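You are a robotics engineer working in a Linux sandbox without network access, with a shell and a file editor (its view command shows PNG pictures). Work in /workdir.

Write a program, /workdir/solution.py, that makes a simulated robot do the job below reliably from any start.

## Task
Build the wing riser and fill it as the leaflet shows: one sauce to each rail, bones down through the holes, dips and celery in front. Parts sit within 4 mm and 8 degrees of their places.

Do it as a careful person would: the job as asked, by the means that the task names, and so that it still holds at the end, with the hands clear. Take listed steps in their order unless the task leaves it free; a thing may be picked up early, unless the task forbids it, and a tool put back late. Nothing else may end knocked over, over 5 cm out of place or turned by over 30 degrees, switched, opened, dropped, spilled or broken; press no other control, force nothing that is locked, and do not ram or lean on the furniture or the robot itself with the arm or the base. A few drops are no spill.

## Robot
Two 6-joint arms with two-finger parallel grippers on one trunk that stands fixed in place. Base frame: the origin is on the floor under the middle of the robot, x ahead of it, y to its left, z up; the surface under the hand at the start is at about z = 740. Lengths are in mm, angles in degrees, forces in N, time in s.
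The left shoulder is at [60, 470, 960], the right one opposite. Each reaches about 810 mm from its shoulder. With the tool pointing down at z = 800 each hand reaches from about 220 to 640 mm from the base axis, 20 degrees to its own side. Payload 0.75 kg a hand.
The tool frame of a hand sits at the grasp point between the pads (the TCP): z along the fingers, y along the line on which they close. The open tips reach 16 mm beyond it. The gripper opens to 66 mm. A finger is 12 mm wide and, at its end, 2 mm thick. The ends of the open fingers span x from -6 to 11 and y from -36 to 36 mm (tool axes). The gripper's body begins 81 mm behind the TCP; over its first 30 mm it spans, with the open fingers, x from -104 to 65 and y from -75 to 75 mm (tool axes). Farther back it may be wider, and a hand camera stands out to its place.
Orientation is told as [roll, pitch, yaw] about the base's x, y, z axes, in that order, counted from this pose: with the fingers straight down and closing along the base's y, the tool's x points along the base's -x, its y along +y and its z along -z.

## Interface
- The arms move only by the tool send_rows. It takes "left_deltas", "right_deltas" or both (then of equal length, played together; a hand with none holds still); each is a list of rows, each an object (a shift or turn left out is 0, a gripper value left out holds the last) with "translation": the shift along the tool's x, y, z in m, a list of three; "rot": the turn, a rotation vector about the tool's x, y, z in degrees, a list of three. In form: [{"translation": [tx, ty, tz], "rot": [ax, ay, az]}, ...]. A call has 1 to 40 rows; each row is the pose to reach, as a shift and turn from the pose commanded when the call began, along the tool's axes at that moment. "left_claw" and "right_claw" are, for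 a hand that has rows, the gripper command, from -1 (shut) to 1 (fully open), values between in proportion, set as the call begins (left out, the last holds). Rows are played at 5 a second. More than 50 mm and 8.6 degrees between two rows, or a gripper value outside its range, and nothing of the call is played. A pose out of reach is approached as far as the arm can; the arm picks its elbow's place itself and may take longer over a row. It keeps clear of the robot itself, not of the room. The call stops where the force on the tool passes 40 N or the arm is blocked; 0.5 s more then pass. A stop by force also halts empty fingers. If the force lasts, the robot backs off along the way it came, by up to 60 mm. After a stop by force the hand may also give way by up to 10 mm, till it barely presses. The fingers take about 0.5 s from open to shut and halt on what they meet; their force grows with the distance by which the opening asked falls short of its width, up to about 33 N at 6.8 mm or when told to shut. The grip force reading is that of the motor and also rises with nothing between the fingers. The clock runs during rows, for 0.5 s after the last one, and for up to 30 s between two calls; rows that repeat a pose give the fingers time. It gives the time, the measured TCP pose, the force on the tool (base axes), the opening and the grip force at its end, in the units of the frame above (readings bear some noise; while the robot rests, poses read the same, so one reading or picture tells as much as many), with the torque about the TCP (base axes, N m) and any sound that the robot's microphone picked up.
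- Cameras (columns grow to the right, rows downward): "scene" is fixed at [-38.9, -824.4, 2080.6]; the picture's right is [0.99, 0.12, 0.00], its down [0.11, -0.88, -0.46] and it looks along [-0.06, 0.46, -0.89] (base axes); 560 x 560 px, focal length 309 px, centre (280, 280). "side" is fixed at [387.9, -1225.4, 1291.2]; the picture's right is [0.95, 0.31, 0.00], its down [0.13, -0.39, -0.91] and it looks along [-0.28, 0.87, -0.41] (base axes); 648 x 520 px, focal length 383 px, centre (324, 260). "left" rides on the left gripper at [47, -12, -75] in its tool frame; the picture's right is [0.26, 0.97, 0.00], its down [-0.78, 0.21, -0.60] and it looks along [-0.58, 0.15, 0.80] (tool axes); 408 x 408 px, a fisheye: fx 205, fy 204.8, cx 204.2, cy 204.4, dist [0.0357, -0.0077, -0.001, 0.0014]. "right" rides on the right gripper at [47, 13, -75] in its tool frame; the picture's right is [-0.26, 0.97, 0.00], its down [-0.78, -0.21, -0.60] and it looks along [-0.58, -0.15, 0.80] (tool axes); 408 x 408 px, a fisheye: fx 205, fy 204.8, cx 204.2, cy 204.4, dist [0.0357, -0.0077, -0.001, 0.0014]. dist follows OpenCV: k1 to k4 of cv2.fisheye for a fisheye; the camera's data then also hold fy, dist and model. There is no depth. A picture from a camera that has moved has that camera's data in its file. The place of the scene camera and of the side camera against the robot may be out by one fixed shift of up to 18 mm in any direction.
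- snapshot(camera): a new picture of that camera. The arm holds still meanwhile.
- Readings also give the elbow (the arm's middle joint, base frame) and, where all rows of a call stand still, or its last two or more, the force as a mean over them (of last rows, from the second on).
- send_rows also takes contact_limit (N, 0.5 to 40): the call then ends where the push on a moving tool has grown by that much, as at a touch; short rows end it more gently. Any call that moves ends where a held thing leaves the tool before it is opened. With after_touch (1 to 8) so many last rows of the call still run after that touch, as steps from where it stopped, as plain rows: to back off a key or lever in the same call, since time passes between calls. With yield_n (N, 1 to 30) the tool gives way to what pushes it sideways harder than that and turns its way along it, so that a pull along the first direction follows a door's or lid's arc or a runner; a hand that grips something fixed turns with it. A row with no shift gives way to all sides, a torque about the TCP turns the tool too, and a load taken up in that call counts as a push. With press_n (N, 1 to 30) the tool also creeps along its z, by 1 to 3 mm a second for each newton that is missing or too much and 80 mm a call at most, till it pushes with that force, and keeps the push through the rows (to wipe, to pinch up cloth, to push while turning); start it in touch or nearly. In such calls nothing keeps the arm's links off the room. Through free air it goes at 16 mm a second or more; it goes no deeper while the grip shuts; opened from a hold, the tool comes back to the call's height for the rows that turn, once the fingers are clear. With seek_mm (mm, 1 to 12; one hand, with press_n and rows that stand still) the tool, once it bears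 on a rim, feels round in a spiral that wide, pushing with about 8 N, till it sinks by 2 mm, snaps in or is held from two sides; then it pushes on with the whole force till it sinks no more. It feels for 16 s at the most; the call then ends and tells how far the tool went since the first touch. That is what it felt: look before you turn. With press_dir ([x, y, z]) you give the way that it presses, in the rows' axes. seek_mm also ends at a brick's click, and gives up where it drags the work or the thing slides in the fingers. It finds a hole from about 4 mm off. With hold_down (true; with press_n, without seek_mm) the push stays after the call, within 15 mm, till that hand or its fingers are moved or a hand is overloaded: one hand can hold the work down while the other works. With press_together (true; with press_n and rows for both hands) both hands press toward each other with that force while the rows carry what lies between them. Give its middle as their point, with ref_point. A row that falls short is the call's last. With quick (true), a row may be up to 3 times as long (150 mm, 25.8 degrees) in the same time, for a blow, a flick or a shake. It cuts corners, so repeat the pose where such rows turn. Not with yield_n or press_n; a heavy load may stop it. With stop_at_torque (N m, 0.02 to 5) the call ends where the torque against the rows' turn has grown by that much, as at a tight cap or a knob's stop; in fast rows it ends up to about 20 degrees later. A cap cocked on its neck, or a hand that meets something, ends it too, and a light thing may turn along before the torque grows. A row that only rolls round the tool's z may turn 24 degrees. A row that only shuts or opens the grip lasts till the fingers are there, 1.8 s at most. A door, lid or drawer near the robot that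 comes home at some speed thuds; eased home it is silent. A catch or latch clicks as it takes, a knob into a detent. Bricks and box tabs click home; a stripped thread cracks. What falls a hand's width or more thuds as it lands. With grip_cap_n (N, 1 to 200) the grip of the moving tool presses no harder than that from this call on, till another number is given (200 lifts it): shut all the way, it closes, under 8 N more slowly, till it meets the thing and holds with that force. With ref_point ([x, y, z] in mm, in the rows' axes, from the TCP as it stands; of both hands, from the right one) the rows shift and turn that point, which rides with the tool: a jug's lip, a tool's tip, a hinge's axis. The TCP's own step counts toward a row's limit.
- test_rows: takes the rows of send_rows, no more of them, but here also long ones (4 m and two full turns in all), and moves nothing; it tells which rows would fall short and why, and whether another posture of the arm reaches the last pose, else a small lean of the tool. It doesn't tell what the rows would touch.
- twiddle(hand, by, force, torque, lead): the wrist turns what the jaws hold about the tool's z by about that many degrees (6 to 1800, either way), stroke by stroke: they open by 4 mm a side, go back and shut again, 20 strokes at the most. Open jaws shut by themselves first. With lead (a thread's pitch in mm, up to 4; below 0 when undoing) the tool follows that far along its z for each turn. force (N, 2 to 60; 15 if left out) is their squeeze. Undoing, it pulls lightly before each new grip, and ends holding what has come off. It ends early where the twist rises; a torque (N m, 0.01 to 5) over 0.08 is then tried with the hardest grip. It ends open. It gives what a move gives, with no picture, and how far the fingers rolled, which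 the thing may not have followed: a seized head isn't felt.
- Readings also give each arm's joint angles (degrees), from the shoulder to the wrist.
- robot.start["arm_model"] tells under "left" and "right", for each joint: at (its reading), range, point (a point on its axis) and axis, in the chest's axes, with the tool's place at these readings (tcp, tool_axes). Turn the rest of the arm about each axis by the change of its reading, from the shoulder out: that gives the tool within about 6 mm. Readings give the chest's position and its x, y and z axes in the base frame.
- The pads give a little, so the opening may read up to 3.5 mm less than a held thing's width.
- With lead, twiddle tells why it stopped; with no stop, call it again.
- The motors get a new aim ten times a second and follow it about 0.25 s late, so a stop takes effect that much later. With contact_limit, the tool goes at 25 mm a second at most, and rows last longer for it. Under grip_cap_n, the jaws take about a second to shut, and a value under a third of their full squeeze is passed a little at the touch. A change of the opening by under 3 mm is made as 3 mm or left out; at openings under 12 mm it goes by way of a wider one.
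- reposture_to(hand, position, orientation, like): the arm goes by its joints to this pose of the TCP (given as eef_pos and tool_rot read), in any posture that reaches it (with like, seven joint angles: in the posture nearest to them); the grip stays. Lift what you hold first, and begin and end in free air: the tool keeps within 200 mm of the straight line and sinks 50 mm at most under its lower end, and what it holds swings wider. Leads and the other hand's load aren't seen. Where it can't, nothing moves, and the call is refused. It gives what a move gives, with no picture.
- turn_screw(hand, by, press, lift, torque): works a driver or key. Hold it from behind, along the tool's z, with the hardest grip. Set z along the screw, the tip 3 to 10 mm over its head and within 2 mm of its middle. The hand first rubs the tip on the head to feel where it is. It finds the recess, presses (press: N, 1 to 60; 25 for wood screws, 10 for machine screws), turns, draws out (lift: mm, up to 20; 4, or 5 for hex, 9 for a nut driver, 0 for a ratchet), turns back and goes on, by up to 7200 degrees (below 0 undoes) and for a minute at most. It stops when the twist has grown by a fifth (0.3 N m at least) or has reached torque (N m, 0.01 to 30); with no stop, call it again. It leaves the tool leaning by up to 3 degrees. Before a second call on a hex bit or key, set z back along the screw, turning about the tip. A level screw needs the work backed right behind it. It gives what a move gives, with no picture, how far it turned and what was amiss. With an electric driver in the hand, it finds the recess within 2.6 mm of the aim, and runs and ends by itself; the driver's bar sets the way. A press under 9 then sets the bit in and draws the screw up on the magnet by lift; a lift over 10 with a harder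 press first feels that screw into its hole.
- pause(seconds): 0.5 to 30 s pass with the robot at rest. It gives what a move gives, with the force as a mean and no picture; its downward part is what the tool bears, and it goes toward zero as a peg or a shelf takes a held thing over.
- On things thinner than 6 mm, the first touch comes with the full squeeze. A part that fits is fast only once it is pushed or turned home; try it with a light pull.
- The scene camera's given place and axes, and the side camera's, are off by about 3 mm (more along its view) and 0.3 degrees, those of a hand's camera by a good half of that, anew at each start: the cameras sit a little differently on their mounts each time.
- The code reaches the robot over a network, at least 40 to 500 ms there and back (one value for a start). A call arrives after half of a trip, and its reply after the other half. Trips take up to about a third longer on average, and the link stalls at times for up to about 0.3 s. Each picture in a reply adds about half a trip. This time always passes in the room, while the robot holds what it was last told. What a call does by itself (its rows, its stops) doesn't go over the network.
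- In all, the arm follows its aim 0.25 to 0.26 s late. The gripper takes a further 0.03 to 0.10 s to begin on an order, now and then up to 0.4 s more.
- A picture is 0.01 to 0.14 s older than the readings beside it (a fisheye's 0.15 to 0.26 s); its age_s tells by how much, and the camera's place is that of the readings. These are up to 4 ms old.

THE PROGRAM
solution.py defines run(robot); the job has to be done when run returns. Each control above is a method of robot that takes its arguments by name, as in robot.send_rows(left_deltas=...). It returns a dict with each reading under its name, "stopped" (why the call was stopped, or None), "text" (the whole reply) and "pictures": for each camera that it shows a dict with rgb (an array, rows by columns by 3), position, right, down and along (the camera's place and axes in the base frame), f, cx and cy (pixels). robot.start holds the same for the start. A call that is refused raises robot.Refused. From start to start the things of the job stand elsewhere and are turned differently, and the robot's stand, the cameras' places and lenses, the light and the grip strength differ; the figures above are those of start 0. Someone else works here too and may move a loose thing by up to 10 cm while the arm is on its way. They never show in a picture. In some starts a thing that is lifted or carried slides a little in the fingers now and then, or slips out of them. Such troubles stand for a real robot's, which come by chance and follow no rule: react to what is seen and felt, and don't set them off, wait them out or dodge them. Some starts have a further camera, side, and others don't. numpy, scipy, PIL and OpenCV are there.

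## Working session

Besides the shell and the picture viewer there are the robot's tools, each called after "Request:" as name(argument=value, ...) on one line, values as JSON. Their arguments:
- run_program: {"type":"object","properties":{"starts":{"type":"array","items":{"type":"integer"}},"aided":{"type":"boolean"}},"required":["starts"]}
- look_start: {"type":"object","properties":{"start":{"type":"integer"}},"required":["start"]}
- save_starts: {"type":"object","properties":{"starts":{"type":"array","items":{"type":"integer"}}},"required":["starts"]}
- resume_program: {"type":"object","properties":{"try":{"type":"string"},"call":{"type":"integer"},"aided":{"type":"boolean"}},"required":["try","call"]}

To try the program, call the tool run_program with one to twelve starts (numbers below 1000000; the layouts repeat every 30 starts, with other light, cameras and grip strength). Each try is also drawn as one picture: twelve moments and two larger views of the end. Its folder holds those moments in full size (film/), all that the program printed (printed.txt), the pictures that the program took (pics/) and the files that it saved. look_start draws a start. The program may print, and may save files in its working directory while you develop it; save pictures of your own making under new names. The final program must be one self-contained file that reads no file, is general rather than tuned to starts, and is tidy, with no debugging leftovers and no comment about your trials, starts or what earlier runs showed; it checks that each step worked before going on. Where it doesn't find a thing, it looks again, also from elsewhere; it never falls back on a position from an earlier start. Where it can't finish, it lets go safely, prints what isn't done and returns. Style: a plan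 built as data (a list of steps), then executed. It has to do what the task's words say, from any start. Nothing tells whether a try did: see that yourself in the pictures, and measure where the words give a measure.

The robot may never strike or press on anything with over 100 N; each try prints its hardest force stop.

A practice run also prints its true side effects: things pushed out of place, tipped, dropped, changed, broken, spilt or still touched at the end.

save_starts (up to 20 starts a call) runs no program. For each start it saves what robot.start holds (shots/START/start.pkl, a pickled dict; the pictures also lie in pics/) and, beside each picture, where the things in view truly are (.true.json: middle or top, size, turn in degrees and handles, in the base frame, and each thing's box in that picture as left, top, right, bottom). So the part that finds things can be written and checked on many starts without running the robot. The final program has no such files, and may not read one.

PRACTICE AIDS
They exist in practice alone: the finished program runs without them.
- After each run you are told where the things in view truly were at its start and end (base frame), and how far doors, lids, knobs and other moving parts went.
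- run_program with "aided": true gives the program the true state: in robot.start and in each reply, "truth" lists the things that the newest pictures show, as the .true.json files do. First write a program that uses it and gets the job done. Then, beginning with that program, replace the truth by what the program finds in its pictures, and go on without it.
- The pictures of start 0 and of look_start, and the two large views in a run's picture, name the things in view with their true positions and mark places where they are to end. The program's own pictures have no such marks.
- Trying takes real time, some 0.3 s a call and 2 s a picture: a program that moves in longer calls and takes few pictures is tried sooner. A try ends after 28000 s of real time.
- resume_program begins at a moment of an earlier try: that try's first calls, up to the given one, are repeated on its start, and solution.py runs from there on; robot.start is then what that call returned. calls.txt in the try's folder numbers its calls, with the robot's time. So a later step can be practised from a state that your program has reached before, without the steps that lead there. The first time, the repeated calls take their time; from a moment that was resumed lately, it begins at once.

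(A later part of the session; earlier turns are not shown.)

```bash
cd /workdir; cat src/e_kinds.py src/f_planner.py
```

```text
# ---------------------------------------------------------------- how each kind of part is handled

Grip = namedtuple("Grip", "pose width opening cost")


def grips(point, closing, width, gap, leans, cost=0.0, touch=(0, 0, 6), lean_cost=0.3):
    """Grips that close along one line and lean about it; `touch` is where the point lies in the tool's frame."""
    for lean, flip in itertools.product(leans, (1, -1)):
        tool = frame(rot(closing * lean) @ -Z, flip * closing, point) @ pose(-np.array(touch))
        yield Grip(tool, width, min(width + 2 * gap, OPEN), cost + lean_cost * (lean / 60) ** 2)


def pan_grips():
    for y in (-30, -15, 0, 15, 30):
        yield from grips((-62.5, y, 8), X, 3, 9, range(-60, 61, 10), cost=(y / 40) ** 2, touch=11 * Z)


def side_grips():
    spots = [(x, STEP_TOPS[int((x + 69) // STEP_RUN)] - 20) for x in (-54, -36, -10, 10, 36, 54)]
    for x, z in spots + [(-50, 25), (50, 30), (50, 55)]:
        yield from grips((x, 0, z), Y, 9, 8, range(-180, 180, 12), cost=((x - 8) / 90) ** 2, lean_cost=0.05)


def rail_grips():
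    """By its edges, or else with a fingertip in each of two neighbouring holes."""
    for y in range(-75, 76, 15):
        yield from grips((0, y, 5), X, 36, 5, range(-72, 73, 6), cost=(y / 80) ** 2, touch=8 * Z)
    for y in (-HOLE_PITCH / 2, HOLE_PITCH / 2):
        yield from grips((0, y, RAIL_THICKNESS), Y, 47, 3, range(-30, 31, 5), cost=1, touch=(3.5, 0, 10), lean_cost=2)


def board_grips():
    """A fingertip in the middle pocket, the other before the board."""
    yield from grips((FRONT_X - 32.5, 0, 0), X, 19.5, 6, range(-30, 31, 5), touch=(3.5, 0, 12.5), lean_cost=6)


def lollipop_grips():
    """By the meat or by the bone."""
    yield from grips((0, 0, 0), Y, 2 * MEAT_RADIUS, 6, range(30, 131, 6), lean_cost=0)
    yield from grips((0, 0, -37), Y, 9, 6, range(60, 151, 10), cost=0.2, touch=10 * Z, lean_cost=0)


def cup_grips():
    yield from grips((0, 0, 24), Y, 2 * CUP_RADIUS, 6, range(0, 71, 7), touch=4 * Z, lean_cost=0.6)


def celery_grips():
    for x in (-25, -18, -9, 0, 9, 18, 25):
        yield from grips((x, 0, 7), Y, 18, 5, range(-96, 97, 4), cost=(x / 35) ** 2, touch=12 * Z)


# turns: how many turns about z leave it the same; squeeze: grip force; lift: how far it rises to come free;
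# feet: its points that enter its place first; entry: how far over its place it is lined up; play: how closely;
# drop: how far over its place it is let go; tilts: turns from which it settles there by itself.
Kind = namedtuple("Kind", "shape grips turns squeeze lift feet entry play drop tilts", defaults=[0, ()])
KINDS = {
    "pan": Kind(pan_shape, list(pan_grips()), 2, 40, 30, [(x, y, 0) for x, y in rectangle(60, 80)], 10, 1.1),
    "side": Kind(side_shape, list(side_grips()), 1, 40, 25, [(x, 0, 0) for x in (-66, -25, 25, 66)], GROOVE_DEPTH + 4, 0.7),
    "rail": Kind(rail_shape, list(rail_grips()), 2, 40, 25, [(0, y, 0) for y in (-98, -50, 50, 98)], PEG_HEIGHT + 4, 1.2,
                 tilts=[Y * a for a in (-6, -3, 3, 6)]),
    "lollipop": Kind(lollipop_shape, list(lollipop_grips()), 36, 4.5, 35, [(0, 0, -BONE_END)], BONE_END - MEAT_SEAT + 5, 1.3),
    "cup": Kind(cup_shape, list(cup_grips()), 36, 10, 25, [(x, y, 0) for x, y in rectangle(15, 15)], POCKET_DEPTH + 5, 1.1),
    "celery": Kind(celery_shape, list(celery_grips()), 2, 6, 25, [(x, 0, 0) for x in (-30, 30)], POCKET_DEPTH + 6, 1.3,
                   drop=POCKET_DEPTH, tilts=[X * a for a in (-20, -10, 10, 20)]),
}


def symmetries(kind):
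    count = KINDS[kind].turns
    return np.array([pose(turn=Z * 360 * k / count) for k in range(count)])


def lift_of(thing):
    """How far a part has to rise to come free: of the tray, or of the board if it has been put there."""
    kind = KINDS[thing.kind]
    return kind.lift if thing.origin is None else max(kind.lift, kind.entry + 5)


def held_grip(thing):
    return thing.grip._replace(pose=inverse(thing.local), cost=0)


# ---------------------------------------------------------------- reach and clearance

BACK_OFF = 45.0
REST = np.array([0, -5, 95, 0, 70, 0.0])
MEETING_PLACES = np.array([(x, y, z) for x in (380, 440) for y in (0, -70, 70) for z in (930, 1000)], float)


def pressure(value, easy, limit, slack=0.0):
    """0 up to the easy value, rising to 1 at the limit, infinite beyond it and its slack."""
    share = (value - easy) / (limit - easy)
    return np.where(share <= 1 + slack, np.maximum(share, 0) ** 2, np.inf)


def strain(world, hand, tools, slack=0.0):
    """How hard the arm finds these tool poses."""
    true = solve(hand, inverse(world.stand(hand)) @ tools)
    q = true - world.errors[hand][OFFSET]
    least = np.minimum(q, true)
    return sum(pressure(*bound, slack) for bound in [
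        (q[..., 1], 60, 68.5), (least[..., 2], 45, 25), (q[..., 2], 140, 160), (least[..., 4], 28, 10), (q[..., 4], 105, 120),
        (np.abs(q[..., 3]), 120, 165), (np.abs(q[..., 5]), 140, 165)])


class Scene:
    """What a hand has to keep clear of: bodies, the counter with its trays, and the leaflet behind them."""

    def __init__(self, bodies, back=np.inf, floor=TRAY):
        self.bodies = [(shape, inverse(where), apply(where, shape.middle)) for shape, where in bodies]
        self.back, self.floor = back, floor

    def clearance(self, points, enough=20.0):
        least = min(enough, points[:, 2].min() - self.floor, (self.back + 0.2 * (points[:, 2] - TABLE) - points[:, 0]).min())
        low, high = points.min(0), points.max(0)
        for shape, back, middle in self.bodies:
            if np.linalg.norm(middle - np.clip(middle, low, high)) < shape.radius + least:
                local = apply(back, points)
                room = max(least, 0)
                near = local[((local > shape.low - room) & (local < shape.high + room)).all(1)]
                if len(near):
                    least = min(least, shape.distance(near).min())
        return least

    def crowding(self, tools, opening, slack):
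        """The cost of having the hand at all of these poses; its body needs more room than its fingers."""
        points = hand_points(opening)
        body = points[:, 2] < -35
        fingers = pressure(self.clearance(np.vstack([apply(tool, points[~body]) for tool in tools]), 5), 5, 0.5, 3 * slack)
        if np.isinf(fingers):
            return np.inf
        return fingers + 2 * pressure(self.clearance(np.vstack([apply(tool, points[body]) for tool in tools]), 14), 14, 4, slack)


def backed(tool, by=BACK_OFF):
    return tool @ pose(-Z * by)


class Site:
    """The ways for a hand to hold a part at one pose, and to rise from there with it.

    Reach is judged for all ways at once, clearance only for those that come into question.
    A grip that the hand has already is given some slack.
    """

    def __init__(self, world, hand, thing, where, rise, scene, tilts=(), held=False):
        self.hand, self.rise, self.slack = hand, rise, 0.2 * held
        self.grips = [held_grip(thing)] if held else KINDS[thing.kind].grips
        leaning = [(turned(turn, tilt, thing.shape.middle), np.linalg.norm(tilt) / np.abs(tilts).max() if np.any(tilt) else 0)
                   for turn in symmetries(thing.kind) for tilt in (0 * Z, *tilts)]
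        self.turns, extra = map(np.array, zip(*leaning))
        self.tools = where @ self.turns[:, None] @ np.array([grip.pose for grip in self.grips])
        self.costs = np.maximum.reduce([strain(world, hand, tools, self.slack) for tools in
                                        (self.tools, pose(Z * rise) @ self.tools, backed(self.tools))]) + 2 * extra[:, None]
        self.costs[(self.tools[..., 2, :3] @ BODY_OUTLINE.T).min(-1) + self.tools[..., 2, 3] < scene.floor + 2] = np.inf
        self.checked = np.zeros(self.costs.shape, bool)
        self.scene, self.own = scene, Scene([(thing.shape, np.eye(4))], floor=-np.inf)

    def settle(self, g):
        """Check the most promising way for grip g; tells whether it had been checked already."""
        turn = self.costs[:, g].argmin()
        if self.checked[turn, g]:
            return True
        self.checked[turn, g] = True
        tool, grip = self.tools[turn, g], self.grips[g]
        opening, steps = grip.opening, (0, BACK_OFF / 2, BACK_OFF)
        if not self.slack and self.own.clearance(np.vstack([apply(backed(grip.pose, by), hand_points(opening)) for by in steps]), 5) < 0.5:
            self.costs[:, g] = np.inf
        else:
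            self.costs[turn, g] += (self.scene.crowding([backed(tool, by) for by in steps] + [shifted(tool, Z * self.rise)], opening, self.slack)
                                    + pressure(self.scene.clearance(apply(tool, hand_points(grip.width)), 3), 3, 0.5, 4 * self.slack))
        return False

    def cost(self, g):
        while np.isfinite(self.costs[:, g].min()) and not self.settle(g):
            pass
        return self.costs[:, g].min() + self.grips[g].cost

    def turn(self, g):
        """The turn of the part, of those that leave it the same, that suits grip g best."""
        return self.turns[self.costs[:, g].argmin()]

    def grip(self, g):
        return self.grips[g]._replace(pose=self.turn(g) @ self.grips[g].pose)

    def totals(self):
        return self.costs.min(0) + [grip.cost / 2 for grip in self.grips]


class Hold(Site):
    """The one way in which a hand has a part already."""

    def __init__(self, thing):
        self.hand, self.grips, self.turns = thing.parent, [held_grip(thing)], np.eye(4)[None]
        self.costs, self.checked = np.zeros((1, 1)), np.ones((1, 1), bool)


def choose_grip(*sites):
    """The cost and the index of the best grip that serves all these sites."""
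    while True:
        totals = sum(site.totals() for site in sites)
        g = totals.argmin()
        if np.isinf(totals[g]) or all(site.settle(g) for site in sites):
            return totals[g], g


# ---------------------------------------------------------------- passing a part from hand to hand

def meeting(world, thing, tools, scene):
    """The cost and the part's pose at which both hands, given in the part's frame, meet most easily."""
    left, right = tools["left"], tools["right"]
    across, middle = unit(right[:3, 2] - left[:3, 2]), (left[:3, 3] + right[:3, 3]) / 2
    level = frame(across, [0.3, 0.5, 0.8])[:3, [0, 2, 1]].T * [[1], [1], [-1]]
    turns = [rot(Z * yaw) @ rot(Y * pitch) @ level for yaw in (0, -20, 20) for pitch in range(0, 360, 15)]
    poses = np.array([pose(place - turn @ middle, turn) for place in MEETING_PLACES for turn in turns])
    costs = sum(np.maximum(strain(world, hand, poses @ tool), strain(world, hand, poses @ backed(tool)))
                + 0.2 * (poses @ tool)[:, 2, 2] for hand, tool in tools.items()) + (poses[:, 2, 3] - TABLE) / 1000
    for k in np.argsort(costs)[:12]:
        points = [apply(poses[k] @ t, hand_points(OPEN)) for tool in tools.values() for t in (tool, backed(tool))]
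        if np.isfinite(costs[k]) and scene.clearance(np.vstack(points + [apply(poses[k], thing.shape.cloud)]), 25) >= 25:
            return costs[k], poses[k]
    return np.inf, None


def mutual_crowding(first, first_open, second, second_open):
    """The cost of two hands coming to and leaving their grips on the same part."""
    between = inverse(first) @ second
    points = np.vstack([apply(backed(between, by), hand_points(second_open)) for by in (0, 15, 30)]
                       + [apply(pose(Z * by) @ between, hand_points(second_open)) for by in (15, 30)])
    return float(pressure(hand_shape(round(first_open)).distance(points).min(), 14, 5))


def bodies_meet(between):
    """A quick look at which of these poses of one hand, in the other's frame, bring their bodies too near."""
    points = BODY_OUTLINE @ between[:, :3, :3].transpose(0, 2, 1) + between[:, None, :3, 3]
    return np.any([((points > np.array(low) - 4) & (points < np.array(high) + 4)).all(2).any(1) for low, high in HAND_BOXES], 0)


def choose_handover(world, thing, source, target, scene):
    """The cost, the index of the giver's grip, the taker's grip, and where the part changes hands."""
    turns = symmetries(thing.kind)[::3 if KINDS[thing.kind].turns > 2 else 1]
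    giving, taking = (np.array([grip.pose for grip in site.grips]) for site in (source, target))
    taking = turns[:, None] @ taking
    facing = np.einsum("gi,khi->gkh", giving[:, :3, 2], taking[..., :3, 2])
    apart = np.linalg.norm(giving[:, None, None, :3, 3] - taking[..., :3, 3], axis=-1)
    own = [site.totals() + [grip.cost / 2 for grip in site.grips] for site in (source, target)]
    pairs = 0.5 * pressure(facing, -0.7, 0.2) + 2 * pressure(apart, 55, 0)
    hopes = own[0][:, None, None] + own[1] + pairs
    best = np.inf, 0, None, None
    for batch in np.array_split(np.argsort(hopes.ravel())[:min(np.isfinite(hopes).sum(), 40000)], 200):
        batch = np.array(np.unravel_index(batch, hopes.shape))
        for g, k, h in batch.T[~bodies_meet(np.linalg.inv(giving[batch[0]]) @ taking[batch[1], batch[2]])]:
            if hopes[g, k, h] > best[0] - 0.4:
                return best
            cost = pairs[g, k, h] + source.cost(g)
            cost += target.cost(h) if cost < best[0] else np.inf
            if cost < best[0]:
                cost += mutual_crowding(giving[g], source.grips[g].opening, taking[k, h], target.grips[h].opening)
            if cost < best[0]:
                extra, where = meeting(world, thing, {source.hand: giving[g], target.hand: taking[k, h]}, scene)
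                if cost + max(extra, 0) < best[0]:
                    best = cost + max(extra, 0), g, target.grips[h]._replace(pose=taking[k, h]), where
    return best


# ---------------------------------------------------------------- routes

def route_clearance(world, hand, route, scene):
    """By how much a route through these joint readings lacks the clearance that it should have."""
    load, points = world.held(hand), hand_points(world.widths[hand])
    if load:
        points = np.vstack([points, apply(load.local, load.shape.cloud)])
    line = [route[0]]
    for q in route[1:]:
        line += list(np.linspace(line[-1], q, int(np.abs(q - line[-1]) @ LEVERS / 30) + 2)[1:])
    tools = [world.tool(hand, q) for q in line]

    def room(k):
        return scene.clearance(np.vstack([apply(tools[k], points), apply(world.forearm(hand, line[k]), FOREARM_SHAPE.cloud)]), 20)

    wanted = np.minimum.reduce([np.full(len(line), 20.0)] + [
        room(k) - 2 + 0.12 * np.array([np.linalg.norm(tool[:3, 3] - tools[k][:3, 3]) for tool in tools]) for k in (0, -1)])
    lack = 0.0
    for k in range(1, len(line) - 1):
        lack = max(lack, wanted[k] - room(k))
        if lack > 12:
            break
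    return lack


def joint_routes(start, goal):
    up = np.array([0, -1.0, 0, 0, 0, 0])
    yield [start, goal]
    for a, b in [(4, 4), (0, 8), (8, 0), (8, 8), (14, 14), (4, 22), (22, 4), (22, 22), (32, 32)]:
        yield [start, start + a * up, goal + b * up, goal]
    for a in (0, 8, 20):
        yield [start, start + a * up, np.r_[goal[:3], start[3:]] + a * up, goal + a * up, goal]
        yield [start, start + a * up, np.r_[start[:3], goal[3:]] + a * up, goal + a * up, goal]
        yield [start, start + a * up, *[np.r_[q[0], REST[1:3], q[3:]] for q in (start, goal)], goal + a * up, goal]
    for aside in np.random.default_rng(0).standard_normal((60, 2, 6)) * [12, 10, 12, 8, 8, 8] + [-6, -14, 6, 0, 0, 0]:
        yield [start, *np.clip([start, goal] + aside, COMMAND_LOW + 5, COMMAND_HIGH - 5), goal]


def level_routes(world, hand, start, goal):
    """Routes along which the tool turns about the vertical alone, as far as its two ends do."""
    ends = [backed(world.tool(hand, q), HAND) for q in (start, goal)]
    for rise, inward in itertools.product((15, 40, 70, 110, 150), (0, 70, 140)):
        stations = [ends[0], *[shifted(end, Z * rise) for end in ends], ends[1]]
        stations.insert(2, shifted(blend(stations[1], stations[2], 0.5), -X * inward))
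        wrists = [blend(a, b, share) for a, b in zip(stations, stations[1:]) for share in (0.25, 0.5, 0.75, 1)]
        route = np.array([start] + [world.readings_for(hand, backed(wrist, -HAND)) for wrist in wrists])
        if np.all((route > COMMAND_LOW) & (route < COMMAND_HIGH)) and np.abs(np.diff(route, axis=0)).max() < 45:
            yield list(route)


def clear_routes(world, hand, goal, scene):
    """Routes to these joint readings that are clear, and then those that are nearly so."""
    load, start, nearly = world.held(hand), world.joints[hand], []
    for route in level_routes(world, hand, start, goal) if load and load.kind == "cup" else joint_routes(start, goal):
        lack = route_clearance(world, hand, route, scene)
        if lack <= 0:
            yield route[1:]
        elif lack < 8:
            nearly.append((lack, route[1:]))
    yield from (route for _, route in sorted(nearly, key=lambda entry: entry[0]))
```

```bash
cd /workdir; cat src/g_rig.py src/h_cell.py src/i_worker.py
```

```text
# ---------------------------------------------------------------- driving the arms

COMMAND_LOW = np.array([-174, -100, 15, -174, 4, -174.0])
COMMAND_HIGH = np.array([174, 69.5, 170, 174, 125, 174.0])
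SERVO_SAG = np.array([1.2, 0.5, 0.55, 0.4])
SERVO_FRICTION = np.array([0.22, 0.75, 0.45, 0.2, 0.15, 0.3])
LEVERS = np.array([12, 12, 8, 3.5, 3.5, 1])
ROWS_A_CALL = 23


class Trouble(Exception):
    """A step has not worked out."""


def read_tool(reply, hand):
    turn = Rotation.from_euler("xyz", reply[hand + "_tool_rot"], degrees=True).as_matrix()
    return pose(reply[hand + "_eef_pos"], turn @ FINGERS_DOWN)


def read_camera(data):
    u, _, v = np.linalg.svd(np.c_[data["right"], data["down"], data["along"]])
    return pose(data["position"], u @ v)


def subdivide(hand, start, goals, pace):
    """Joint angles from the start through the goals, so that the tool goes `pace` mm a row at most."""
    rows = [start]
    for goal in goals:
        for count in itertools.count(1):
            line = np.linspace(rows[-1], goal, count + 1)
            tools = [forward(hand, q)[0] for q in line]
            steps = np.array([twist_of(inverse(a) @ b) for a, b in zip(tools, tools[1:])])
            if (np.linalg.norm(steps[:, :3], axis=1).max() < 7.5 and np.linalg.norm(steps[:, 3:], axis=1).max() < pace
                    and np.abs(line[1] - line[0]).max() < 9):
                break
        rows += list(line[1:])
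    return rows[1:]


class Rig:
    """Sends joint paths to the robot, making up for sag and friction, and feeds its readings to the filter."""

    def __init__(self, robot):
        self.robot, self.reply = robot, robot.start
        pictures = robot.start["pictures"]
        self.world = World({hand: inverse(read_tool(self.reply, hand)) @ read_camera(pictures[hand]) for hand in SIDE},
                           {hand: solve(hand, read_tool(self.reply, hand)) for hand in SIDE})
        self.greys = {hand: grey_point(pictures[hand]["rgb"]) for hand in SIDE}
        self.command, self.way = {}, {hand: np.zeros(6) for hand in SIDE}
        self.bias = {hand: np.zeros((2, 6)) for hand in SIDE}
        for hand in SIDE:
            self.anchor(hand)

    def note(self, reply):
        self.reply = reply
        for hand in SIDE:
            q = solve(hand, read_tool(reply, hand))
            if np.isnan(q).any() or np.abs(q - np.delete(reply[hand + "_joint angles"], 2)).max() > 3:
                q = np.delete(reply[hand + "_joint angles"], 2)
            if np.abs(q - self.world.joints[hand]).max() > 0:
                self.world.moved(hand, q)
            self.world.widths[hand] = reply[hand + "_gripper_width"]

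    def lag(self, hand, q, way):
        """How far the joints come to rest from their command after turning this way."""
        learnt = np.where(way > 0, self.bias[hand][1], self.bias[hand][0])
        return World.bending(hand, q) @ SERVO_SAG - way * SERVO_FRICTION + learnt

    def anchor(self, hand):
        """Give the arm a command that is known, and that leaves it where it is."""
        q = self.world.joints[hand]
        self.way[hand] = np.zeros(6)
        self.command[hand] = np.clip(q - self.lag(hand, q, self.way[hand]), COMMAND_LOW, COMMAND_HIGH)
        tool = forward(hand, self.command[hand])[0]
        turn = Rotation.from_matrix(tool[:3, :3] @ FINGERS_DOWN).as_euler("xyz", degrees=True)
        try:
            self.note(self.robot.reposture_to(hand=hand, position=tool[:3, 3].tolist(), orientation=turn.tolist(),
                                              like=np.insert(self.command[hand], 2, 0).tolist()))
        except self.robot.Refused:
            pass

    def deltas(self, hand, commands):
        back, turn, rows = inverse(forward(hand, self.command[hand])[0]), np.zeros(3), []
        for q in commands:
            twist = twist_of(back @ forward(hand, q)[0])
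            turn = min(twist[:3], twist[:3] - 360 * unit(twist[:3]), key=lambda other: np.linalg.norm(other - turn))
            rows.append({"translation": (twist[3:] / 1000).tolist(), "rot": turn.tolist()})
        return {hand + "_deltas": rows}

    def can_follow(self, hand, goals):
        rows = subdivide(hand, self.command[hand], np.clip(goals, COMMAND_LOW, COMMAND_HIGH), 42)
        return "short" not in self.robot.test_rows(**self.deltas(hand, rows[::-(len(rows) // 40 + 1)][::-1]))["text"]

    def send(self, hand, commands, **options):
        for first in range(0, len(commands), ROWS_A_CALL):
            rows = commands[first:first + ROWS_A_CALL]
            try:
                self.note(self.robot.send_rows(**self.deltas(hand, rows), **options))
            except self.robot.Refused as refusal:
                raise Trouble(f"the {hand} arm refuses: {refusal}")
            self.command[hand] = rows[-1]
            why = self.reply["stopped"] or "short" in self.reply["text"] and "it fell short"
            if why:
                self.anchor(hand)
                raise Trouble(f"the {hand} arm was stopped: {why}")

    def follow(self, hand, goals, pace=40.0, free=True):
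        """Go through these joint readings; moves through free air also teach the lag."""
        start = last = self.world.joints[hand]
        way, lag, commands = self.way[hand], start - self.command[hand], []
        for goal in goals:
            turning = np.abs(goal - last) * LEVERS > 0.25
            new_way = np.where(turning, np.sign(goal - last), way)
            usual = self.lag(hand, goal, new_way)
            onward = (new_way == way) & (np.abs(goal - last) < 1)
            lag = np.where(turning, np.where(onward, (lag + usual) / 2, usual), lag)
            if np.abs(new_way - way).max() > 0 and np.abs(goal - last) @ LEVERS > 25:
                commands.append(last + (goal - last) * 0.02 - self.lag(hand, last, new_way))
            commands.append(goal - lag)
            way, last = new_way, goal
        self.play(hand, commands, pace)
        self.way[hand] = way
        self.learn(hand, 0.25 * free * (np.abs(last - start) > 0.15))

    def play(self, hand, commands, pace):
        rows = subdivide(hand, self.command[hand], np.clip(commands, COMMAND_LOW, COMMAND_HIGH), pace)
        self.send(hand, rows + rows[-1:])

    def learn(self, hand, gain):
        q, way = self.world.joints[hand], self.way[hand]
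        miss = q - self.command[hand] - self.lag(hand, q, way)
        self.bias[hand][(way > 0).astype(int), np.arange(6)] += gain * np.clip(miss, -1, 1)

    def run_in(self, hand, goal, onward):
        """Go back and come to these joint readings, with each joint turning the way that it will go on from there."""
        way = self.way[hand] = np.where(np.abs(onward) * LEVERS > 1, np.sign(onward), np.where(self.way[hand] < 0, -1, 1))
        back = goal - onward - 0.25 * way
        self.play(hand, [back - self.lag(hand, back, -way)] * 2 + [q - self.lag(hand, q, way) for q in (back, goal)], 8)
        self.learn(hand, 0.7)

    def run_on(self, hand, goals):
        """Go on from a run-in, with the friction as it is."""
        self.play(hand, [q - self.lag(hand, q, self.way[hand]) for q in goals], 4)

    def set_fingers(self, hand, opening, squeeze=200):
        claw = float(np.clip(2 * opening / OPEN - 1, -1, 1))
        self.send(hand, [self.command[hand]] * 2, **{hand + "_claw": claw}, grip_cap_n=squeeze)
        for _ in range(4):
            before = self.world.widths[hand]
            if abs(before - opening) < 1.5 and opening > 0:
                break
            self.send(hand, [self.command[hand]] * 2)
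            if abs(self.world.widths[hand] - before) < 0.4:
                break

    def picture(self, hand):
        data = self.robot.snapshot(camera=hand)["pictures"][hand]
        return Picture(data, self.greys[hand], self.world.mount(hand), self.world.widths[hand])


# ---------------------------------------------------------------- moving and looking

class Cell(Rig):
    """Moves the hands clear of everything, and looks at things."""

    def __init__(self, robot):
        super().__init__(robot)
        self.back, self.floor = 660.0, TRAY

    def scene(self, hand, without=()):
        return Scene(self.world.bodies(hand, [self.world.held(hand), *without]) + self.world.fixtures(), self.back, self.floor)

    def things_scene(self, without=()):
        return Scene([(t.shape, self.world.where(t)) for t in self.world.things if t not in without] + self.world.fixtures(),
                     self.back)

    def readings_for(self, hand, tool):
        q = self.world.readings_for(hand, tool)
        if np.isnan(q).any():
            raise Trouble(f"the {hand} hand can't reach {np.round(tool[:3, 3])}")
        return q

    def try_travel(self, hand, goal):
        """Go to a tool pose or to joint readings, if there is a clear route that the robot can take."""
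        goal = self.readings_for(hand, goal) if goal.ndim == 2 else goal
        for route in itertools.islice(clear_routes(self.world, hand, goal, self.scene(hand)), 12):
            if self.can_follow(hand, route):
                self.follow(hand, route, pace=28 if self.world.held(hand) else 42)
                return True
        return False

    def travel(self, hand, goal):
        """Go there; an empty hand that is in the way makes room."""
        other = OTHER[hand]
        if not (self.try_travel(hand, goal)
                or not self.world.held(other) and self.try_travel(other, REST) and self.try_travel(hand, goal)):
            raise Trouble(f"no clear way for the {hand} hand")

    def rest(self, hand):
        if np.abs(self.world.joints[hand] - REST).max() > 6:
            self.travel(hand, REST)

    def come_clear(self, hand):
        """Leave whatever the hand is near: upward with its load, or else backward with wider fingers."""
        world, tool, load = self.world, self.world.tool(hand), self.world.held(hand)
        points = apply(world.where(load), load.shape.cloud) if load else apply(tool, hand_points(world.widths[hand]))
        if self.scene(hand).clearance(points, 15) < 15:
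            if not load:
                self.set_fingers(hand, min(world.widths[hand] + 10, OPEN))
            self.glide(hand, shifted(tool, Z * (KINDS[load.kind].entry + 10)) if load else backed(tool), free=False)

    def glide(self, hand, *tools, pace=16.0, free=True):
        """Go in straight lines through these tool poses."""
        line = [self.world.tool(hand)]
        for tool in tools:
            start, count = line[-1], int(np.linalg.norm(tool[:3, 3] - line[-1][:3, 3]) / 16) + 1
            line += [blend(start, tool, (k + 1) / count) for k in range(count)]
        self.follow(hand, [self.readings_for(hand, tool) for tool in line[1:]], pace, free)

    def settle(self, hand, tool, within, tries=4, up_and_down=2.0):
        """Correct the hand till it is near enough to the pose."""
        for _ in range(tries):
            now = self.world.tool(hand)
            off = now[:3, 3] - tool[:3, 3]
            if np.hypot(*off[:2]) < within and abs(off[2]) < up_and_down and np.abs(twist_of(inverse(tool) @ now)[:3]).max() < 0.4 + within / 2:
                return
            self.glide(hand, tool, pace=24)

    def look(self, hand, *wanted, picture=None):
        """Match what is near the camera to a picture; gives those of the wanted things that fit."""
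        world, picture = self.world, picture or self.picture(hand)
        back = inverse(world.camera(hand))
        ranges = {thing: apply(back @ world.where(thing), thing.shape.middle) for thing in world.things}
        near = [thing for thing, at in ranges.items() if thing not in wanted and at[2] > 0
                and np.linalg.norm(at) < 200 + 1.5 * thing.shape.radius]
        near.sort(key=lambda thing: np.linalg.norm(ranges[thing]) / thing.shape.radius)
        seen = [thing for thing in near[:1] + list(wanted) + near[1:6] if world.observe(hand, picture, thing)[1]]
        return [thing for thing in wanted if thing in seen]

    def viewpoints(self, hand, points, distance, liking):
        """Tool poses from which the hand's camera sees the points, the best first; `liking` rates lines of sight."""
        world, target, to_tool = self.world, np.mean(points, 0), inverse(self.world.mount(hand))
        aim = inverse(frame(apply(to_tool, [12, 0, 120]), Y)) @ to_tool
        ways = np.array([-(heading(azimuth) * np.sin(slope * RAD) + Z * np.cos(slope * RAD))
                         for azimuth in range(0, 360, 20) for slope in (12, 28, 42, 55, 66)])
        eyes = np.array([frame(way, np.cross(Z, way), target - far * distance * way) for way in ways for far in (1, 1.3)])
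        bodies = world.bodies(hand)
        shaded = np.array([hidden(points, eye[:3, 3], bodies).mean() for eye in eyes])
        poses = eyes[:, None] @ np.array([pose(turn=Z * roll) @ aim for roll in range(0, 360, 30)])
        costs = strain(world, hand, poses) + np.nan_to_num(np.abs(solve(hand, poses) - world.joints[hand]).max(-1)) / 150
        costs += (4 * shaded - liking(eyes[:, :3, 2]) + np.arange(len(eyes)) % 2 * 0.7)[:, None]
        scene, outline = self.scene(hand), hand_points(world.widths[hand])
        for k in np.argsort(costs.ravel())[:300]:
            tool = poses.reshape(-1, 4, 4)[k]
            if np.isfinite(costs.flat[k]) and scene.clearance(apply(tool, outline), 40) >= 40:
                yield tool

    def go_and_see(self, hand, points, distance, liking):
        """Bring the hand's camera to where it sees the points; tells whether there is such a place."""
        tools = itertools.islice(self.viewpoints(hand, np.atleast_2d(points), distance, liking), 6)
        return any(self.try_travel(hand, tool) for tool in tools)


# ---------------------------------------------------------------- taking and putting down

# How far a part may move unseen: in the fingers (about and along the tool's axes), then when pushed or let go.
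GRIPPED = (0.7, 2.5, 0.7, 1.5, 0.4, 1.5)
CARRIED = (0.2, 1.0, 0.2, 0.5, 0.1, 0.5)
SLID = (2, 8, 2, 5, 0.5, 5)
NUDGED = (0.02, 0.02, 0.25, 0.8, 0.8, 0.02)
LET_GO = (1.5, 1.5, 1.0, 1.0, 1.0, 1.0)

# Where a part is to go: a function that gives its pose, and the things that carry it there.
Place = namedtuple("Place", "seat carriers")


class Lost(Trouble):
    """A part is not where it was thought to be."""

    def __init__(self, thing):
        super().__init__(f"the {thing} is not where it was")
        self.thing = thing


def in_tool_axes(local, sigmas):
    change = adjoint(inverse(local))
    return change @ spread_of(*sigmas) @ change.T


def miss(thing, where, seat):
    """How far a part is from its seat: sideways, upward, and in degrees."""
    off = where[:3, 3] - seat[:3, 3]
    if KINDS[thing.kind].turns > 2:
        return np.hypot(*off[:2]), off[2], angle(where[:3, 2], seat[:3, 2])
    turns = [np.linalg.norm(rotvec((inverse(seat @ turn) @ where)[:3, :3])) for turn in symmetries(thing.kind)]
    return np.hypot(*off[:2]), off[2], min(turns)


class Worker(Cell):
    """Takes parts, passes them from hand to hand and puts them down, looking as it goes."""

    def close_on(self, hand, thing, grip, squeeze):
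        """Shut the fingers on a thing that lies somewhere or that the other hand holds."""
        def tool(by):
            return backed(self.world.where(thing) @ grip.pose, by)

        self.set_fingers(hand, grip.opening)
        self.travel(hand, tool(BACK_OFF))
        if not self.look(hand, thing):
            raise Lost(thing)
        self.settle(hand, tool(BACK_OFF), 3.5, up_and_down=5)
        self.glide(hand, tool(20))
        self.look(hand, thing)
        self.settle(hand, tool(20), (grip.opening - grip.width) / 3.5, up_and_down=4)
        self.glide(hand, tool(0))
        self.look(hand, thing)
        self.settle(hand, tool(0), 1.6, tries=3, up_and_down=1.8)
        self.set_fingers(hand, 0, squeeze)
        if not -5 < self.world.widths[hand] - grip.width < 3.5:
            self.let_go(hand, grip)
            raise Lost(thing)

    def take(self, hand, thing, grip):
        world = self.world
        self.close_on(hand, thing, grip, KINDS[thing.kind].squeeze)
        if thing.origin is None:
            thing.origin = world.where(thing)
        local = inverse(world.tool(hand)) @ world.where(thing)
        pads = local @ grip.pose
        local = shifted(turned(local, np.cross(pads[:3, 1], Y) / RAD, pads[:3, 3]), -Y * pads[1, 3])
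        world.put(thing, hand, local, in_tool_axes(local, GRIPPED))
        thing.grip = grip

    def let_go(self, hand, grip):
        self.set_fingers(hand, grip.opening)
        self.glide(hand, backed(self.world.tool(hand)), free=False)

    def check_hold(self, hand, *beside, watcher=None):
        """See how the part sits in the fingers, where it may have slid or swung; gives what was seen."""
        world, thing = self.world, self.world.held(hand)
        pictures = {eye: self.picture(eye) for eye in (hand, watcher) if eye}

        def rate(local, sigmas, handicap):
            thing.local = local
            fits = [world.compare(eye, picture, thing, in_tool_axes(local, sigmas))[0] for eye, picture in pictures.items()]
            return sum(fit.seen * (fit.edges - 0.3 - handicap) * fit.inside for fit in fits), local, sigmas, max(fit.edges for fit in fits)

        before = thing.local
        options = [rate(before, CARRIED, 0), rate(before, SLID, 0.07)]
        if max(option[3] for option in options) < 0.6:
            swung = [rate(turned(before, Y * swing, 8 * Z), SLID, 0.2) for swing in range(-112, 113, 16)]
            options += [option for option in swung if option[3] > 0.65]
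        _, thing.local, sigmas, _ = max(options, key=lambda option: option[0])
        world.loosen(thing, in_tool_axes(thing.local, sigmas))
        seen = [other for eye, picture in pictures.items() for other in self.look(eye, *beside, thing, picture=picture)]
        if thing not in seen and world.widths[hand] < max(thing.grip.width - 5, 0.5):
            raise Lost(thing)
        return seen

    def pick_up(self, hand, thing, grip):
        lift = lift_of(thing)
        self.rest(OTHER[hand])
        self.take(hand, thing, grip)
        self.glide(hand, shifted(self.world.tool(hand), Z * lift), free=False)
        self.check_hold(hand)

    def hand_over(self, giver, thing, grip, meeting_pose):
        given = thing.grip
        self.travel(giver, meeting_pose @ inverse(thing.local))
        self.check_hold(giver)
        self.take(OTHER[giver], thing, grip)
        self.let_go(giver, given)
        self.check_hold(OTHER[giver], watcher=giver)
        self.rest(giver)

    def draw_nearer(self, board, distance):
        """Slide the board toward the robot by its front edge."""
        world, where = self.world, self.world.where(board)
        pull = -where[:3, 0] * distance
        cost, hand, grip = min(((grip.cost + strain(world, hand, np.array([tool, backed(tool), shifted(tool, pull)])).max(), hand, grip)
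                                for grip in board_grips() for tool in [where @ grip.pose] for hand in SIDE), key=lambda way: way[0])
        around = Scene([(t.shape, world.where(t)) for t in world.things if board not in (t, t.parent)], floor=-np.inf)
        if np.isinf(cost) or pull[0] > -0.8 * distance or around.clearance(apply(shifted(where, pull), board.shape.cloud), 4) < 4:
            raise Trouble("the board can't be drawn nearer")
        self.rest(OTHER[hand])
        self.close_on(hand, board, grip, 40)
        board.origin, before = where, world.tool(hand)
        self.glide(hand, shifted(before, pull), pace=4, free=False)
        board.local = shifted(board.local, (world.tool(hand) - before)[:3, 3] * [1, 1, 0])
        world.loosen(board, spread_of(0.02, 0.02, 2, 3, 3, 0.1))
        self.glide(hand, world.tool(hand), free=False)
        self.let_go(hand, grip)
        if not self.look(hand, board):
            raise Lost(board)

    def insert(self, hand, thing, place, turn, watcher):
        """Line the held part up over its seat and lower it, stage by stage; tells whether it is seen to be in."""
        world, kind = self.world, KINDS[thing.kind]

        def readings(height):
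            return self.readings_for(hand, shifted(place.seat() @ turn, Z * height) @ inverse(thing.local))

        def stray():
            """How far the part's feet are off sideways, how high the highest is, and how far the part leans."""
            seen = self.check_hold(hand, *place.carriers, watcher=watcher)
            if place.carriers and not set(place.carriers) & set(seen):
                raise Lost(place.carriers[0])
            where, seat = world.where(thing), place.seat() @ turn
            off = apply(where, kind.feet) - apply(seat, kind.feet)
            return np.hypot(off[:, 0], off[:, 1]).max(), off[:, 2].max(), angle(where[:3, 2], seat[:3, 2])

        stray()
        for k in range(8):
            self.run_in(hand, readings(kind.entry + 3 * (k == 0)), readings(kind.entry) - readings(kind.entry + 10))
            sideways, height, tilt = stray()
            if sideways < kind.play * (1 + k / 12) and height < kind.entry + 6 and tilt < 2:
                break
        for aim in [*np.arange(kind.entry - 10, kind.drop + 3, -13), kind.drop - 2.5]:
            self.run_on(hand, [readings(aim)])
            world.moved(hand, world.joints[hand], shaken=aim < kind.drop)
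            world.loosen(self.board, spread_of(*NUDGED))
            sideways, height, tilt = stray()
            if sideways > 3.5 or height > aim + 5.5 or tilt > 5:
                self.glide(hand, shifted(world.tool(hand), Z * (kind.entry + 12 - height)), free=False)
                return False
        return True

    def put_down(self, hand, thing, place, turn):
        """Bring the held part over its seat, with the other hand's camera looking on, and let go once it is in."""
        world, kind, seat = self.world, KINDS[thing.kind], place.seat()
        self.travel(hand, shifted(seat @ turn, Z * (kind.entry + 14)) @ inverse(thing.local))
        own = unit(seat[:3, 3] - world.camera(hand)[:3, 3])
        sights = (apply(seat, kind.feet)[:, None] + AROUND + Z * (kind.entry - 2)).reshape(-1, 3)
        watcher = OTHER[hand] if self.go_and_see(OTHER[hand], sights, 190, lambda ways: -3 * (ways @ own) ** 2) else None
        if not any(self.insert(hand, thing, place, turn, watcher) for _ in range(4)):
            raise Trouble(f"the {thing} doesn't go into its place")
        self.set_fingers(hand, thing.grip.opening)
        if kind.drop:
            world.put(thing, None, place.seat() @ min(symmetries(thing.kind), key=lambda other: np.abs(other - turn)[:3, :3].sum()),
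                      spread_of(4, 2, 2, 1.5, 1.5, 1))
        world.attach(thing, self.board if place.carriers else None)
        world.loosen(thing, spread_of(*LET_GO))
        self.glide(hand, backed(world.tool(hand)), free=False)
        seen = [other for eye in (hand, watcher) if eye for other in self.look(eye, *place.carriers, thing)]
        self.rest(OTHER[hand])
        if thing not in seen:
            raise Lost(thing)
```

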